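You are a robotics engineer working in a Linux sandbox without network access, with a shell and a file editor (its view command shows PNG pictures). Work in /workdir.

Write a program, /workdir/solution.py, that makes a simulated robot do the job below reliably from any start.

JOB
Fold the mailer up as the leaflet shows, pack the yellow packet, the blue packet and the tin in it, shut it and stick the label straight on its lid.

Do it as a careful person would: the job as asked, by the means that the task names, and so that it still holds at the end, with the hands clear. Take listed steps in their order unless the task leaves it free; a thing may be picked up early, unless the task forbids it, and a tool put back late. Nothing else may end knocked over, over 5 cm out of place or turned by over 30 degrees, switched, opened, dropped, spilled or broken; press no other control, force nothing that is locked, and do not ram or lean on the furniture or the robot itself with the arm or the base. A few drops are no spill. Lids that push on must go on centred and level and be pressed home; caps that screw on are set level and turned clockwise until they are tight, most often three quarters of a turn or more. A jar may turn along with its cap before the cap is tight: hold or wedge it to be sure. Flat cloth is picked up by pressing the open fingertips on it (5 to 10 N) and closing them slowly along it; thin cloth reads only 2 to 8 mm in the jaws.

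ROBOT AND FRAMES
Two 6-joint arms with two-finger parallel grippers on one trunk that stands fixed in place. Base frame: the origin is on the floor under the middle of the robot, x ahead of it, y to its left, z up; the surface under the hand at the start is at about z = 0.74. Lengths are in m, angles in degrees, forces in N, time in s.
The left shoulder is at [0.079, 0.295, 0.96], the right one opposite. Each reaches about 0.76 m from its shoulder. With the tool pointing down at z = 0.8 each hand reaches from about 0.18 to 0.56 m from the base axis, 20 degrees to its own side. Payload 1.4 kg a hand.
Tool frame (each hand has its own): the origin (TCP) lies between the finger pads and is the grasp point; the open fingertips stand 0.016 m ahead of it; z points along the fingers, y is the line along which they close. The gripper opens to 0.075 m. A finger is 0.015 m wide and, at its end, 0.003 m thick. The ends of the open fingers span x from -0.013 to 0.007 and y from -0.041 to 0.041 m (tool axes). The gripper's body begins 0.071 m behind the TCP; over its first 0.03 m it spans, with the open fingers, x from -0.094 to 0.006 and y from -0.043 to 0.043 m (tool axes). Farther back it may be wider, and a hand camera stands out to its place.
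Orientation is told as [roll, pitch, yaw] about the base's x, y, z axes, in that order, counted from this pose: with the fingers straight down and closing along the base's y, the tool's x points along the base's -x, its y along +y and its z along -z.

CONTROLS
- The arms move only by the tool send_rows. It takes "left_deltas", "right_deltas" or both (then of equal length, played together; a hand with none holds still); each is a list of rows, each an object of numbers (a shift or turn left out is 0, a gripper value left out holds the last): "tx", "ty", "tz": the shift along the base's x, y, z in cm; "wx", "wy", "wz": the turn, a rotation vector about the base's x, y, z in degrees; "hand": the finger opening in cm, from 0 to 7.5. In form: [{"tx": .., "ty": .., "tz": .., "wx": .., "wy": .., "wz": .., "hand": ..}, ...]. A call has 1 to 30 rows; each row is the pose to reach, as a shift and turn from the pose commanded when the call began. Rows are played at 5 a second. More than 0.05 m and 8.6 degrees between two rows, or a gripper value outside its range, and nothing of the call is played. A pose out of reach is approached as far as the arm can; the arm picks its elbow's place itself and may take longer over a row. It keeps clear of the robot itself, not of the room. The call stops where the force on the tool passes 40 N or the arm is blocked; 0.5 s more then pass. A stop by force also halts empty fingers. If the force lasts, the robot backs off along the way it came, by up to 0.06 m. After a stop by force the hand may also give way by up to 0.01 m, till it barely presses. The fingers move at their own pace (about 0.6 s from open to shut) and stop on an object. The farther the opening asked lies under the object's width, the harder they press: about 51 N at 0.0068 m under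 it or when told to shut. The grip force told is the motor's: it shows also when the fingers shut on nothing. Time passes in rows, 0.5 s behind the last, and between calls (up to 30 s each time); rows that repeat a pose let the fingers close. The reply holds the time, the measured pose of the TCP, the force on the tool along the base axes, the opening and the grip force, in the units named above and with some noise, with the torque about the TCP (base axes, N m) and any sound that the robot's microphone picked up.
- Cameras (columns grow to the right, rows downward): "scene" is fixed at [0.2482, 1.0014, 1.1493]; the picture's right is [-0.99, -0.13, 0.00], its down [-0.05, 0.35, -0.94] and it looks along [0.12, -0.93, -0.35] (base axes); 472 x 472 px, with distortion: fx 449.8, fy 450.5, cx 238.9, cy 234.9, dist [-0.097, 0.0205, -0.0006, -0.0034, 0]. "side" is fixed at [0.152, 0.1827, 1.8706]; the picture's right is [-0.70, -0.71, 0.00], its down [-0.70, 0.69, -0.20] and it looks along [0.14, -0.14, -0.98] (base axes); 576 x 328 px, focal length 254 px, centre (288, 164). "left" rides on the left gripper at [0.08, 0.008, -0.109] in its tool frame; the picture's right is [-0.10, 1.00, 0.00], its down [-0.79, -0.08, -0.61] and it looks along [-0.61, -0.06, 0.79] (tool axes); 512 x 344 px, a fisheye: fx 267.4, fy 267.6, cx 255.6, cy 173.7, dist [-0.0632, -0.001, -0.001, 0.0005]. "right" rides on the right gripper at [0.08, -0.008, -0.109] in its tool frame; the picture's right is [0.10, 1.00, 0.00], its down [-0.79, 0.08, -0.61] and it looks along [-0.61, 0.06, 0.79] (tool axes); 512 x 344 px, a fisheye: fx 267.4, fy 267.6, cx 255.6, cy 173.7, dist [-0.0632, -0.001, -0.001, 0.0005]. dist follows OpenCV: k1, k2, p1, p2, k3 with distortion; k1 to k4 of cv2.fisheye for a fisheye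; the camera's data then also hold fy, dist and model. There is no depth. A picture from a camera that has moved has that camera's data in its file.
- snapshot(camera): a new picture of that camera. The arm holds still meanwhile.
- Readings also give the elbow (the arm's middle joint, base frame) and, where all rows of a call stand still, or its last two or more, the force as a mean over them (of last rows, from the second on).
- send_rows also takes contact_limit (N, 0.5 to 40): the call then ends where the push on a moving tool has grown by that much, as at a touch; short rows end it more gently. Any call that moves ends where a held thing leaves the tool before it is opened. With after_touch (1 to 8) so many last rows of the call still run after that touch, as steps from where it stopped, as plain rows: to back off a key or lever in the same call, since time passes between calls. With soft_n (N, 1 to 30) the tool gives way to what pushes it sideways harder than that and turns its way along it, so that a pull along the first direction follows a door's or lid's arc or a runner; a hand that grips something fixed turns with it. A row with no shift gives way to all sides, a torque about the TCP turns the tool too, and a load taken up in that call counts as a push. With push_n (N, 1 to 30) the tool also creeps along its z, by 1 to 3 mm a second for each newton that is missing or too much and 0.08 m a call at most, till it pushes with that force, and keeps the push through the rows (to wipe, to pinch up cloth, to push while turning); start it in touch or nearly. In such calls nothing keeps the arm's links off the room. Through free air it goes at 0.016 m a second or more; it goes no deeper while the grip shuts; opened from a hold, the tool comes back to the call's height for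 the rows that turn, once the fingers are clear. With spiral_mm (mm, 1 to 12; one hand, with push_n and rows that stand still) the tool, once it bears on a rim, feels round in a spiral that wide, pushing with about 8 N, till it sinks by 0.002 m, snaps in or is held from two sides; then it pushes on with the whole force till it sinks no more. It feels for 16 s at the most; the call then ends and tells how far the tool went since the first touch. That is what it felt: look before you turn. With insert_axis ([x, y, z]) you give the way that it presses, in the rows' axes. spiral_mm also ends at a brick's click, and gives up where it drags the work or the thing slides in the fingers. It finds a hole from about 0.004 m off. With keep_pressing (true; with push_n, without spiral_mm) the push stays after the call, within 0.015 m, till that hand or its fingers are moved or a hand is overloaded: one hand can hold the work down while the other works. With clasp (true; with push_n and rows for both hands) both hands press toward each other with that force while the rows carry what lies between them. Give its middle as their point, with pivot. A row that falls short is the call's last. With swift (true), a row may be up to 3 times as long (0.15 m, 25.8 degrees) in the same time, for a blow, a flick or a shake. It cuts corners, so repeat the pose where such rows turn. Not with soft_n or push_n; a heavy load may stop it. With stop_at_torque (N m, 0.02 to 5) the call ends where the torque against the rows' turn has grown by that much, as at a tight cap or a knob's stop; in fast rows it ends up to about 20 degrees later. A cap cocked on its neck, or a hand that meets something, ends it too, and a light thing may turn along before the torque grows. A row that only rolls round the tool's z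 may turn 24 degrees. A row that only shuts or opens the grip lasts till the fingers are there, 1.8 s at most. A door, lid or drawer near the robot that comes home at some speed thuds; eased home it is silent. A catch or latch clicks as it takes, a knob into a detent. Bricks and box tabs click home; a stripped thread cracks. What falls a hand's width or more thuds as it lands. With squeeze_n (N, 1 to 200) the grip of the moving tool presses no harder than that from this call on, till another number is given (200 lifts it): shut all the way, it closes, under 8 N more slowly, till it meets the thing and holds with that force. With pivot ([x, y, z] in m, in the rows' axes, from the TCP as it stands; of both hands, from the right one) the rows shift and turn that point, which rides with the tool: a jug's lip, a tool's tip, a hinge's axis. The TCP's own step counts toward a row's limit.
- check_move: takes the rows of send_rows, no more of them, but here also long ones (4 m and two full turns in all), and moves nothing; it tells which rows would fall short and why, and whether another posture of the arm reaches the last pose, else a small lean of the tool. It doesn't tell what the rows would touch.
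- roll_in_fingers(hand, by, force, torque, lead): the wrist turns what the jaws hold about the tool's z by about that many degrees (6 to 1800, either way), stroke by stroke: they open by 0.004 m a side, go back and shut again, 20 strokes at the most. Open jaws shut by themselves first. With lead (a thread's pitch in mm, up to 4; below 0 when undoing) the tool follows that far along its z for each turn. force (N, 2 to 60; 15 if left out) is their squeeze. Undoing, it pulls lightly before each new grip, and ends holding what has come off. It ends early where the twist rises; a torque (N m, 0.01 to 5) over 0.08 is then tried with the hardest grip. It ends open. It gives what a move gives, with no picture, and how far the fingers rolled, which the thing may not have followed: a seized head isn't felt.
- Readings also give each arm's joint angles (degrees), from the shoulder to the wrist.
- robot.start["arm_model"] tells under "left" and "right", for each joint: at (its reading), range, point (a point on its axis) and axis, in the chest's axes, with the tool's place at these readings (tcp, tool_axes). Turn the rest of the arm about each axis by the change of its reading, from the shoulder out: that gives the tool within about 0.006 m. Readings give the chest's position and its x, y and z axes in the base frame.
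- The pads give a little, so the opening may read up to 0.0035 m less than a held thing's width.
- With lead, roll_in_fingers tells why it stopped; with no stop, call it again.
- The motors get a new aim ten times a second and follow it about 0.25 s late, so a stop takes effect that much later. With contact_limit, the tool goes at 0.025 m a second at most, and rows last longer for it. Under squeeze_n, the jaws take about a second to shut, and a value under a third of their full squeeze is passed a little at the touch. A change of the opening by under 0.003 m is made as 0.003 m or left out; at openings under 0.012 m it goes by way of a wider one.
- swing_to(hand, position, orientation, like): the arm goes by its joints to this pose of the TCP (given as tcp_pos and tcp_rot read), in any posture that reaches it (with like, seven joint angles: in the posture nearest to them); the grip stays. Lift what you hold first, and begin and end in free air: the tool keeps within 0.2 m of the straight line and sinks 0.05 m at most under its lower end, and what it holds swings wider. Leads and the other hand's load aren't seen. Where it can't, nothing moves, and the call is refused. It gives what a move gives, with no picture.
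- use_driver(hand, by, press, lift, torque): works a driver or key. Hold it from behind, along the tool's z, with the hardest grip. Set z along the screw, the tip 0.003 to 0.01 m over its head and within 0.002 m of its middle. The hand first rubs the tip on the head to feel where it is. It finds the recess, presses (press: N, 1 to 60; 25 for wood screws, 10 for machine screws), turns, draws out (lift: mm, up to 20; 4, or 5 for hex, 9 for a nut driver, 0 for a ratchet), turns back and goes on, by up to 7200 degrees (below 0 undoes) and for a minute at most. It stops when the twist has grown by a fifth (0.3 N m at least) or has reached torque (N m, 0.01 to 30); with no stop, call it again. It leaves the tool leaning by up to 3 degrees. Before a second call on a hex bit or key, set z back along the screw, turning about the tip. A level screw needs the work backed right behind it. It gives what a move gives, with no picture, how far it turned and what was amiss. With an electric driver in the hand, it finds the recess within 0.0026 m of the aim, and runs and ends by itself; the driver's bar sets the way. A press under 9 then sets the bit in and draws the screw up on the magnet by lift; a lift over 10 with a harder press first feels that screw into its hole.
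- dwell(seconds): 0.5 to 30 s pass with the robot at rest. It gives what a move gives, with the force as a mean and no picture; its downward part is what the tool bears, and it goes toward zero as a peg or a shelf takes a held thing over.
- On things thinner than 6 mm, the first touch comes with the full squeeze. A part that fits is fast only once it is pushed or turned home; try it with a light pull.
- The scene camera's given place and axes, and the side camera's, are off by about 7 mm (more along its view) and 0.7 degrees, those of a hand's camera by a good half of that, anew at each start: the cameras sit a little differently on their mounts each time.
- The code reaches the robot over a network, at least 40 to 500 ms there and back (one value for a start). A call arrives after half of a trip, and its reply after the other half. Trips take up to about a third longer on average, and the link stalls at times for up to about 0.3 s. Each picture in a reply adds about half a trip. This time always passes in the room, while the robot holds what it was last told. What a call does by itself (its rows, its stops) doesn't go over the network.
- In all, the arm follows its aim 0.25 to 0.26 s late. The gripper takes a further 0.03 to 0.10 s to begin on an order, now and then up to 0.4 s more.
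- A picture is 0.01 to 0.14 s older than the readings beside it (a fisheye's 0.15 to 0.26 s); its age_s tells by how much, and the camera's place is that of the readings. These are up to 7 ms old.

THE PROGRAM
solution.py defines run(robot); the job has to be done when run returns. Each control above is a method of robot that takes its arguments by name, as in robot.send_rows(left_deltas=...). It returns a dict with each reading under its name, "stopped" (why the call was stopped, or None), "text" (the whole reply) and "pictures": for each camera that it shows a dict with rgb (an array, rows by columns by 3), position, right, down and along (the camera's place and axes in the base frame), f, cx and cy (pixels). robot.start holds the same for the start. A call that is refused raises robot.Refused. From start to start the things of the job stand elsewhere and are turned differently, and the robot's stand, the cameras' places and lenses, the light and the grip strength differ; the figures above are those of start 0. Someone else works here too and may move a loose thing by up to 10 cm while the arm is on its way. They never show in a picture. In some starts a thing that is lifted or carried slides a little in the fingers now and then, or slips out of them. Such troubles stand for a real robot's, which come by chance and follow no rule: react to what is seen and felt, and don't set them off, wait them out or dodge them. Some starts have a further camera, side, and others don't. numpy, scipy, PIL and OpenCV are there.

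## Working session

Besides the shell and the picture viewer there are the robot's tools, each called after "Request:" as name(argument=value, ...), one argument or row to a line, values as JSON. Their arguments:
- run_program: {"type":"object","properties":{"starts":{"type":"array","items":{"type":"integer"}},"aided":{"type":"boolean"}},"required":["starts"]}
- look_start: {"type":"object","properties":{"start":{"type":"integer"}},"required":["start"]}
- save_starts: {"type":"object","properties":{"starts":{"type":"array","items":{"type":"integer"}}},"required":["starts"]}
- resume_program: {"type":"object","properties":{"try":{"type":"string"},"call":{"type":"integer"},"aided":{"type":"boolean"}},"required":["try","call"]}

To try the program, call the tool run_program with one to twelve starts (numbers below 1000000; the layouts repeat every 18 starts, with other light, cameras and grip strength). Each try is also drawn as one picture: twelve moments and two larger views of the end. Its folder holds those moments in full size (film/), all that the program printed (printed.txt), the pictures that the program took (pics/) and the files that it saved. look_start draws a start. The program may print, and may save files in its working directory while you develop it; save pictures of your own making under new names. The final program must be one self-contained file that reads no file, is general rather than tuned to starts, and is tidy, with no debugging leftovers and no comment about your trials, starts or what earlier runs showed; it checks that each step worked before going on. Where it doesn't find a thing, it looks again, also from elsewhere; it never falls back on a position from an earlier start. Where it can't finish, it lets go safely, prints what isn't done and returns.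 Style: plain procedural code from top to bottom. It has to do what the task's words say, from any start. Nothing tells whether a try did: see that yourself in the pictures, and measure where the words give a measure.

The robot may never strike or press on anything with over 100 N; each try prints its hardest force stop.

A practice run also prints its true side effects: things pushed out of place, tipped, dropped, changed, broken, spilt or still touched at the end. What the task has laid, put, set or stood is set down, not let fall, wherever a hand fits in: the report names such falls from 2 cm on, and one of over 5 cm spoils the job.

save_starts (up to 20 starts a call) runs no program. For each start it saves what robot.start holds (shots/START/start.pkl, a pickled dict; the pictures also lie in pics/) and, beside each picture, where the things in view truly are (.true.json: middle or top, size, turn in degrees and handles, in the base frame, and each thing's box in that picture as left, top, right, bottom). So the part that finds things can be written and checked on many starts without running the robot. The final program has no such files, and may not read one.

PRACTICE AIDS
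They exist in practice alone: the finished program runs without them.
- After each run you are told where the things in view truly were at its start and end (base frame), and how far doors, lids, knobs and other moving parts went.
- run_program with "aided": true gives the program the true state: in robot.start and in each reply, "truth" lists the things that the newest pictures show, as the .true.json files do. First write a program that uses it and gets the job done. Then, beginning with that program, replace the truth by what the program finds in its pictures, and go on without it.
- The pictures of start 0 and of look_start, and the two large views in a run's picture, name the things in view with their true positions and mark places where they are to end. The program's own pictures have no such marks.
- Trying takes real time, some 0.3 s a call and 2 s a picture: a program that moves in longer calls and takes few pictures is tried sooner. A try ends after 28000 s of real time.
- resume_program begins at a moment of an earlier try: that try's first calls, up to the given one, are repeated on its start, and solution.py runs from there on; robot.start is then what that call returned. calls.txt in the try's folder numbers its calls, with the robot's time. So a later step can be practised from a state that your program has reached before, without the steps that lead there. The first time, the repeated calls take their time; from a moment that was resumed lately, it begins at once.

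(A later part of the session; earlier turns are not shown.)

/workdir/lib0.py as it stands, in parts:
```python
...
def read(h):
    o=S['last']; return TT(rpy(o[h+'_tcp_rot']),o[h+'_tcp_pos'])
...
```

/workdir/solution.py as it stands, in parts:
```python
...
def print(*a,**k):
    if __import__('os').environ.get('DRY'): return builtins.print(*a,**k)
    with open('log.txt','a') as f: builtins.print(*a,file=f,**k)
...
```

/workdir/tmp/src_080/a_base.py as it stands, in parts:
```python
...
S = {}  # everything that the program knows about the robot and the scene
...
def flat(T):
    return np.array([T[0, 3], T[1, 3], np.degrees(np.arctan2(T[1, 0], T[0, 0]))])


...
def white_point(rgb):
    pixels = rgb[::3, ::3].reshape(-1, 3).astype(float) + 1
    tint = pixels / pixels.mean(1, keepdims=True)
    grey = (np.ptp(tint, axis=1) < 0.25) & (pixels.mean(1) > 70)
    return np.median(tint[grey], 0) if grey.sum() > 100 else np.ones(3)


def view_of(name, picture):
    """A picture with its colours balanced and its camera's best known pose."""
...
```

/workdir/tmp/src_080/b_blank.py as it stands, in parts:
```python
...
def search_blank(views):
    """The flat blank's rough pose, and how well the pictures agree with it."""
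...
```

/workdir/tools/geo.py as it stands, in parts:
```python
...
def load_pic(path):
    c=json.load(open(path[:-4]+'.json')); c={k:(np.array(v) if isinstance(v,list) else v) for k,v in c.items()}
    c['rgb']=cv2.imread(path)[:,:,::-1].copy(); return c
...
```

```bash
cd /workdir; cp -r src tmp/src_083; cat > tools/final.py <<'EOF'
#!/usr/bin/env python3
"""final.py [out] : src/[a-z]_*.py without #DBG lines -> clean solution"""
import sys,glob,ast,builtins,re
s=''.join(open(f).read() for f in sorted(glob.glob('/workdir/src/?_*.py')))
s=''.join(l for l in s.splitlines(True) if '#DBG' not in l)
out=sys.argv[1] if len(sys.argv)>1 else '/workdir/solution.py'
tree=ast.parse(s); open(out,'w').write(s)
stored={n.id for n in ast.walk(tree) if isinstance(n,ast.Name) and isinstance(n.ctx,ast.Store)}|{n.name for n in ast.walk(tree) if isinstance(n,(ast.FunctionDef,ast.ClassDef))}|{a.arg for a in ast.walk(tree) if isinstance(a,ast.arg)}|{(a.asname or a.name) for a in ast.walk(tree) if isinstance(a,ast.alias)}|{n.name for n in ast.walk(tree) if isinstance(n,ast.ExceptHandler)}
loaded={n.id for n in ast.walk(tree) if isinstance(n,ast.Name) and isinstance(n.ctx,ast.Load)}
print('undefined',loaded-stored-set(dir(builtins)))
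print('unused',stored-loaded-{'run','_'})
for f in ast.walk(tree):
    if isinstance(f,ast.FunctionDef):
        st={n.id for n in ast.walk(f) if isinstance(n,ast.Name) and isinstance(n.ctx,ast.Store)}|{a.arg for a in ast.walk(f) if isinstance(a,ast.arg)}
        ld={n.id for n in ast.walk(f) if isinstance(n,ast.Name) and isinstance(n.ctx,ast.Load)}
        if st-ld-{'_'}: print('unused local',f.name,st-ld-{'_'})
L=s.splitlines(); print(len(L),'lines; >120:',sum(len(l)>120 for l in L),'max',max(map(len,L)))
print('no docstring:',[f.name for f in tree.body if isinstance(f,ast.FunctionDef) and not ast.get_docstring(f) and f.end_lineno-f.lineno>6])
EOF
python3 tools/final.py tmp/clean.py; python3 -c "import black" ; python3 -c "import pyflakes"; python3 -c "import autopep8"; python3 -c "import yapf"; awk 'length>120 && !/#DBG/ {c[FILENAME]++} END{for(f in c) print f,c[f]}' src/?_*.py; ls runs/080_start162/pics | head -8; cat tools/geo.py | head -40
```

```text
undefined set()
unused {'force'}
unused local balls {'base'}
2020 lines; >120: 61 max 170
no docstring: ['start_up', 'search_goods', 'search_label', 'find_blank', 'fold_sides', 'fold_tuck', 'fold_flaps', 'label_mailer', 'run']
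src/c_model.py 2
src/c_see.py 13
src/g_run.py 2
src/b_blank.py 2
src/c_table.py 11
src/a_base.py 7
src/f_label.py 6
src/d_fold.py 13
src/e_lid.py 5
000_left.json
000_left.png
000_right.json
000_right.png
000_scene.json
000_scene.png
000_side.json
000_side.png
import numpy as np, cv2, json, pickle, glob
from scipy.spatial.transform import Rotation as Rot
def load_pic(path):
    c=json.load(open(path[:-4]+'.json')); c={k:(np.array(v) if isinstance(v,list) else v) for k,v in c.items()}
    c['rgb']=cv2.imread(path)[:,:,::-1].copy(); return c
def cam_pose(c):
    R=np.stack([c['right'],c['down'],c['along']],1); U,_,V=np.linalg.svd(R); return U@V,np.array(c['position'],float)
def proj_cam(c,P):
    x,y,z=P[...,0],P[...,1],P[...,2]; fx=c['f']; fy=c.get('fy',fx); m=c.get('model')
    if m=='fisheye':
        r=np.hypot(x,y)+1e-12; t=np.arctan2(r,z); k=c['dist']; t2=t*t
        s=t*(1+t2*(k[0]+t2*(k[1]+t2*(k[2]+t2*k[3]))))/r; u,v=x*s,y*s
    else:
        z=np.maximum(z,1e-6); u,v=x/z,y/z
        if m=='radial':
            k1,k2,p1,p2,k3=c['dist']; r2=u*u+v*v; s=1+r2*(k1+r2*(k2+r2*k3))
            u,v=u*s+2*p1*u*v+p2*(r2+2*u*u),v*s+p1*(r2+2*v*v)+2*p2*u*v
    return np.stack([fx*u+c['cx'],fy*v+c['cy']],-1)
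def project(c,P,pose=None):
    R,p=pose if pose is not None else cam_pose(c)
    return proj_cam(c,(np.asarray(P)-p)@R)
def Rz(d): return Rot.from_euler('z',d,degrees=True).as_matrix()
def truth(s):
    th={}
    for f in glob.glob(f'/workdir/shots/{s}/pics/*.true.json'):
        for x in json.load(open(f))['things']:
            n=x['name']
            if n=='packet' and n in th and th[n]['centre']!=x['centre']: n='packet2'
            th[n]=x
    return thTraceback (most recent call last):
  File "<string>", line 1, in <module>
    import black
ModuleNotFoundError: No module named 'black'
Traceback (most recent call last):
  File "<string>", line 1, in <module>
    import pyflakes
ModuleNotFoundError: No module named 'pyflakes'
Traceback (most recent call last):
  File "<string>", line 1, in <module>
    import autopep8
ModuleNotFoundError: No module named 'autopep8'
Traceback (most recent call last):
  File "<string>", line 1, in <module>
    import yapf
ModuleNotFoundError: No module named 'yapf'
```

```bash
cd /workdir; cat > tmp/sb.py <<'EOF'
import sys,glob,numpy as np
sys.path.insert(0,'tools'); sys.path.insert(0,'tmp')
from geo import load_pic
import clean as C
for d in sorted(glob.glob('runs/080_*')+glob.glob('runs/072_*')+glob.glob('runs/071_*')):
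    fs=sorted(glob.glob(d+'/pics/*.png'))
    C.S.update(white={},offset={h:np.zeros(6) for h in C.HANDS},mount={h:np.zeros(6) for h in C.HANDS})
    st=[f for f in fs if '/000_' in f]; rest=[f for f in fs if '/000_' not in f][:3]
    for f in st: C.S['white'][f.split('_')[-1][:-4]]=C.white_point(load_pic(f)['rgb'])
    vs=[C.view_of(f.split('_')[-1][:-4],load_pic(f)) for f in rest]
    b,s=C.search_blank(vs); print(d[5:],[f.split('/')[-1][:-4] for f in rest][0],'%.2f'%s,np.round(C.flat(b),2))
EOF
python3 tmp/sb.py
```

```text
071_start132 002_scene 0.93 [ 4.2e-01 -7.0e-02 -8.0e+01]
071_start133 002_scene 0.80 [ 3.3e-01  1.0e-01 -1.2e+02]
071_start134 002_scene 0.84 [ 4.4e-01  2.0e-02 -6.4e+01]
071_start135 002_scene 0.89 [4.50e-01 1.30e-01 1.48e+02]
071_start136 002_scene 0.79 [ 3.2e-01  6.0e-02 -9.2e+01]
071_start137 002_scene 0.86 [ 5.3e-01 -1.0e-02  6.0e+01]
071_start138 002_scene 0.83 [ 0.48  0.11 96.  ]
071_start139 002_scene 0.82 [  0.46   0.05 -44.  ]
071_start140 002_scene 0.82 [ 4.6e-01 -6.0e-02 -7.2e+01]
071_start141 002_scene 0.80 [   0.48    0.   -132.  ]
072_start142 002_scene 0.83 [  0.34   0.1  -56.  ]
072_start143 002_scene 0.89 [5.3e-01 3.0e-02 6.4e+01]
072_start147 002_scene 0.87 [ 4.5e-01 -3.0e-02 -9.2e+01]
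072_start150 002_scene 0.89 [ 4.2e-01 -7.0e-02 -8.0e+01]
072_start151 002_scene 0.81 [ 3.1e-01  1.1e-01 -1.2e+02]
072_start152 002_scene 0.85 [ 4.3e-01  3.0e-02 -6.4e+01]
072_start153 002_scene 0.83 [4.50e-01 1.10e-01 1.52e+02]
072_start154 002_scene 0.82 [ 3.1e-01  5.0e-02 -9.2e+01]
072_start155 002_scene 0.86 [ 0.53  0.   60.  ]
072_start156 002_scene 0.90 [5.0e-01 9.0e-02 9.2e+01]
080_start162 002_scene 0.86 [  0.39  -0.07 -24.  ]
080_start163 002_scene 0.79 [4.30e-01 1.00e-02 1.28e+02]
080_start164 002_scene 0.77 [ 5.10e-01 -5.00e-02  1.48e+02]
080_start166 002_scene 0.83 [ 3.7e-01 -7.0e-02 -8.0e+01]
080_start167 002_scene 0.88 [ 0.41 -0.01  8.  ]
080_start169 002_scene 0.76 [   0.34    0.13 -116.  ]
080_start171 002_scene 0.86 [4.60e-01 1.20e-01 1.48e+02]
080_start174 002_scene 0.89 [ 0.49  0.1  92.  ]
080_start175 002_scene 0.89 [  0.48   0.06 -40.  ]
080_start176 002_scene 0.86 [ 4.7e-01 -4.0e-02 -7.2e+01]
080_start177 002_scene 0.82 [ 4.70e-01  1.00e-02 -1.28e+02]
080_start189 002_scene 0.89 [4.40e-01 1.40e-01 1.48e+02]
```

```bash
cd /workdir; awk 'length>120 && !/#DBG/ {print FILENAME":"FNR": "$0}' src/?_*.py; grep -n "force(" src/?_*.py | head
```

```text
src/a_base.py:182: BALLS = np.array([(-12, 0, -22, 22), (-20, 0, -72, 44), (-66, 0, -72, 44), (-44, 0, -140, 36), (30, 0, -117, 18), (82, 0, -116, 28)]) / 1000
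src/a_base.py:251:     S.update(robot=robot, reply=robot.start, white={}, clicks=0, angles=dict.fromkeys(HINGES, 0), goods={}, packed=[], feeder=np.eye(4))
src/a_base.py:296:     """Lead the hands side by side through their waypoints: a true tool pose, or (pose, force to press with[, opening])."""
src/a_base.py:308:             count = max(count, int(np.ceil(max(d / step, a / twist, far / 0.04, round_ / 7.2, np.linalg.norm(g - f) / 3, abs(w - v) / 9) - 1e-3)))
src/a_base.py:310:             rows[hand] += [(between(A, B, s), f + (g - f) * s, v + (w - v) * s) for s in np.arange(1, count + 1) / count]
src/a_base.py:330:             return move(resting | remaining, {h: poses[0][2] for h, poses in remaining.items()}, step, twist, rest, patience, **options)
src/a_base.py:399:             u, v = u * scale + 2 * p1 * u * v + p2 * (r2 + 2 * u * u), v * scale + p1 * (r2 + 2 * v * v) + 2 * p2 * u * v
src/b_blank.py:64:     drop *= (light[:, 12:] > 0.7 * light[:, :-12]) & (pink[:, :-12] > 0.2) & (pink[:, 12:] < 0.17) & (light[:, :-12] > 35)
src/b_blank.py:154:         if margin > 12 and lowest[:, 2].min() > TABLE + 0.11 and 0.22 < lowest[:, 0].min() and lowest[:, 0].max() < 0.57:
src/c_model.py:21:         "wing": ("lid", 79.3, [(79.3, 128), (95, 133), (110, 141), (125, 153), (138, 166), (143.5, 175), (143.5, 202), (79.3, 224)]),
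src/c_model.py:24:         "inner": ("top", 170.5, [(170.5, -51), (241.5, -48), (241.5, -37), (244, -36), (244, -19), (241.5, -18), (241.5, 18),
src/c_see.py:7:     return np.vstack([np.linspace(a, b, int(np.linalg.norm(b - a) / 0.006) + 1, endpoint=False) for a, b in zip(corners, np.roll(corners, -1, 0))])
src/c_see.py:45:                 cv2.circle(hidden, np.round(project(view, centre)).astype(int).tolist(), int(view["f"] * radius / np.linalg.norm(sight)), 1, -1)
src/c_see.py:48:     view["evidence"] = pink * np.where(pink > 0, view["light"] > 0.2 * level, (view["light"] > 0.55 * level) & (hidden == 0))
src/c_see.py:80:     """Points of the silhouette: panel, place on it, normal in the picture and the edge found along it; and how many were in sight."""
src/c_see.py:88:     keep = np.flatnonzero((np.minimum(ahead, behind) == 0) & (np.maximum(ahead, behind) > 0) & (sample(view["hidden"], pixels + 3 * normals, 1) == 0))
src/c_see.py:90:     in_sight = found | (abs(sample(view["evidence"], pixels[keep] + 3 * normals[keep]) * sample(view["evidence"], pixels[keep] - 3 * normals[keep])) > 0.3)
src/c_see.py:92:     return (RIM_PANEL[keep], points[keep], normals[keep], pixels[keep] + normals[keep] * offsets[found, None]), in_sight.sum()
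src/c_see.py:96:     """Fit state and cameras to the pink edges. Gives the state, its uncertainty and the share of the outline that agrees."""
src/c_see.py:103:         return panel_frames(expected + values[:count]), [v["pose"] @ nudge(n) for v, n in zip(views, values[count:].reshape(-1, 6))]
src/c_see.py:122:     return expected + (x * scale)[:count], doubt[:count], (abs(errors + slopes @ step) < 1.5).sum() / (sum(in_sight) + 10)
src/c_see.py:166:     if not is_sound(fit) or coverage(views, state_of(fit[0][:3], before)) > coverage(views, state_of(fit[0][:3], S["angles"])) + 0.001:
src/c_see.py:205:     coloured = (abs(wrap(np.degrees(np.arctan2(green - blue, red - green)) - HUES[name])) < 13) & (np.hypot(green - blue, red - green) > 0.24)
src/c_see.py:282:     place, share = match(plain, grid, [(rectangle(44, -45, 45), -1), (rectangle(30, -45, 45), 1)], flat(S["box"])[2] + np.arange(-20, 20.1, 1))
src/c_table.py:63:     for x, y in near + [(0.45, 0.33), (0.6, 0.35), (0.45, 0.48), (0.32, 0.35), (0.52, 0.2), (0.68, 0.28), (0.62, 0.48), (0.38, 0.18)]:
src/c_table.py:72:     for x, y in near + [(0.42, -0.33), (0.3, -0.33), (0.53, -0.33), (0.42, -0.2), (0.42, -0.46), (0.6, -0.42), (0.56, -0.2)]:
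src/c_table.py:113:     hooks = [tool((behind + UP * 0.011) * 1000, lean(radial("left", behind)[1], tilt, -90)) for tilt in ((20, 35, 50) if lengthwise else (50, 35))]
src/c_table.py:180:     places = [on_table(x, y, yaw) for x in np.arange(S["edge"] + 0.04, 0.6, 0.02) for y in np.arange(0.54, 0.2, -0.02) for yaw in range(-45, 106, 15)]
src/c_table.py:193:         names = [name for name, place in S["goods"].items() if gap(place, put[name])[0] > 0.02 and not (out_of_the_way(place) and way_to_grasp(place))]
src/c_table.py:232:     """How to clasp the blank, not by holds that have slipped, and the places through which it can then be led toward the goal."""
src/c_table.py:236:     way = [*np.linspace(start, turning, int(np.linalg.norm(turning - start) / 0.015) + 1, endpoint=False), *np.linspace(turning, end, int(abs(end - start)[2] / 5) + 2)]
src/c_table.py:241:         return all(can_reach(hand, T, margin) and apply(T, TIP / 1000)[0] > nearest for hand, T in zip(HANDS, poses)) and apart(*poses) > 0.07
src/c_table.py:280:             return {hand: [(clasp_pose(hand, box, edge, roll, out, z), box[:3, :3] @ (inward * cosd(edge[2]), inward * sind(edge[2]), -down)) for box in boxes]
src/c_table.py:285:         move({hand: glide_path(hand, path[0][0]) for hand, path in clasped(way[:1], 8, 50).items()}, dict.fromkeys(HANDS, CLASP_OPENING), rest=4)
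src/c_table.py:314:     """The table reaches at least as near as the things on it; it is free as far as the blank, and for the blank's length."""
src/d_fold.py:46:             go(hand, [place(0, 12, 0, 30, 22, push), place(4, 12, 0, 50, 22, 2), place(18, 14, 0, 50, 20)], step=0.006, rest=0)
src/d_fold.py:55:     return [(at(hinge + radius * (out * cosd(a) + UP * sind(a)), R, tip), pushing(*(push * (UP * cosd(a) - out * sind(a)))))
src/d_fold.py:93:     go("right", arc(hinge, out, 52, [30, 50], R) + arc(hinge, out, 52, range(70, 151, 20), R, push=2.5), step=0.015, rest=0)
src/d_fold.py:129:     for a, push, y, z, tilt, load in ((55, 0, 0, 0, 0, 0), (75, 1, 0, 0, 0, 0), (95, 2.5, 0, 0, 0, 0), (110, 2.5, -13, 28, 58, (2, -4)), (125, 2.5, -16, 27, 62, (2, -3)),
src/d_fold.py:130:                                   (132, 2.5, -45, 27, 62, (1.5, -1)), (140, 3, -58, 22, 64, (0.5, 0)), (146, 8, -63, 20, 64, (0, 0))):
src/d_fold.py:211:         go(holder, [(S["aim"][holder], -7 * UP), (shifted(S["aim"][holder], pushing(0, -lean_back / 1000, 0)), -7 * UP)], step=0.01)
src/d_fold.py:236:         path += [(between(before, place, s) @ grasp, -load * UP) for s in np.linspace(0, 1, int(gap(before, place)[1] / 15) + 2)[1:]]
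src/d_fold.py:254:         along, across = np.array([sg * cosd(angle), -end * sind(angle), 0]), np.array([sg * sind(angle), end * cosd(angle), 0])
src/d_fold.py:335: # Angle turned, the tool's tilt to the middle and to the back, its opening, and the fingertip's radius and place along the wall.
src/d_fold.py:344:     go(hand, arc(hinge, out, 126, [35, 50, 65], astride(hand, 50), push=1) + arc(hinge, out, 124, [80, 94], astride(hand, 45, 10), push=1), step=0.02)
src/d_fold.py:372:     go("left", [at((10, 165, 300), lean(-45, 55, -35)), at((-30, -50, 320), lean(-45, 55, -40)), at((-50, -60, 150), lean(0, 28))])
src/d_fold.py:375:     repeat(bring, "the mailer could not be turned round", "left", [(max(x, 0.39), y - 0.02, -22), (max(x, 0.405), y, -52), (0.41, 0.16, -82)])
src/d_fold.py:385:     """Ears in, outer wall up, inner wall over and home. The other hand begins at the front wall and ends off the mailer."""
src/e_lid.py:103:     move({"right": [place(a) for a in (115, 90, 60)] + [shifted(place(60)[0], pushing(0.13, 0, 0))], "left": [(hold, -4 * UP)]}, step=0.015, rest=0)
src/e_lid.py:115:         heading, tilt, roll, z = (np.interp(angle, (-18, 80, 162), row) for row in ((3, 2, -42), (54, 62, 75), (5, 41, 80), (136, 126, 136)))
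src/e_lid.py:118:         return at((79.3 * sg, y, z) + 46 * along + 5 * across, lean(90 + sg * (90 + heading), tilt, roll * sg)), pushing(*(-push * across))
src/e_lid.py:121:     go(hand, [shifted(start, pushing(0.055 * sg, -0.04, 0.005)), shifted(start, pushing(0.045 * sg, 0, 0.005)), start], 0, step=0.025, rest=0)
src/e_lid.py:152:     go("left", [(S["box"] @ between(np.eye(4), nod, 0.5) @ hold, -4 * UP), (S["box"] @ nod @ hold, -4 * UP), (S["box"] @ hold, -4 * UP)], twist=4)
src/f_label.py:20:     taking = [label_pose(S["feeder"], way, y, z, 76, opening)[0] for y, z, opening in ((-51, 45, OPEN), (-51, -13, OPEN), (-28, 10, 0), (30, 110, 0))]
src/f_label.py:21:     laying = [label_pose(lid_frame(box), way, *values)[0] for values in ((10, 77, 60), (-22, 9, 60), (-22, 9, 90, 30), (22, 0, 95, 44, 1), (8, 40, 90, 75, 1))]
src/f_label.py:22:     stand = min((from_block(centres, (0, 0, 0.865), (0.145, 0.45, 0.03)) - radii).min() for centres, radii in (balls("right", T) for T in taking))
src/f_label.py:60:         go("right", [near(-29.5, 9 + rise, 55), near(-27, 10 + rise, 34), near(-26, 10 + rise, 20)], step=0.001, rest=4, squeeze_n=8)
src/f_label.py:93:     go("right", [swung(angle, FREE - less, -less) for angle, less in ((50, 3), (40, 3), (30, 3), (20, 2.5))] + [swung(8, FREE - 3)], step=0.005)
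src/f_label.py:110:     pitch = max((90, 80, 70, 60), key=lambda pitch: min(10, *(spare("right", label_pose(lid_frame(S["box"]), way, y, 0, pitch)[0]) for y in (-40, 40))))
src/g_run.py:19:          ("turning the blank", turn_blank), ("the front and back walls", fold_long_walls), ("turning the mailer", face_robot),
src/g_run.py:20:          ("the side walls", fold_sides), ("packing", pack), ("the lid's flaps", fold_flaps), ("shutting", shut), ("the label", label_mailer))
src/a_base.py:241:def force(hand):
```

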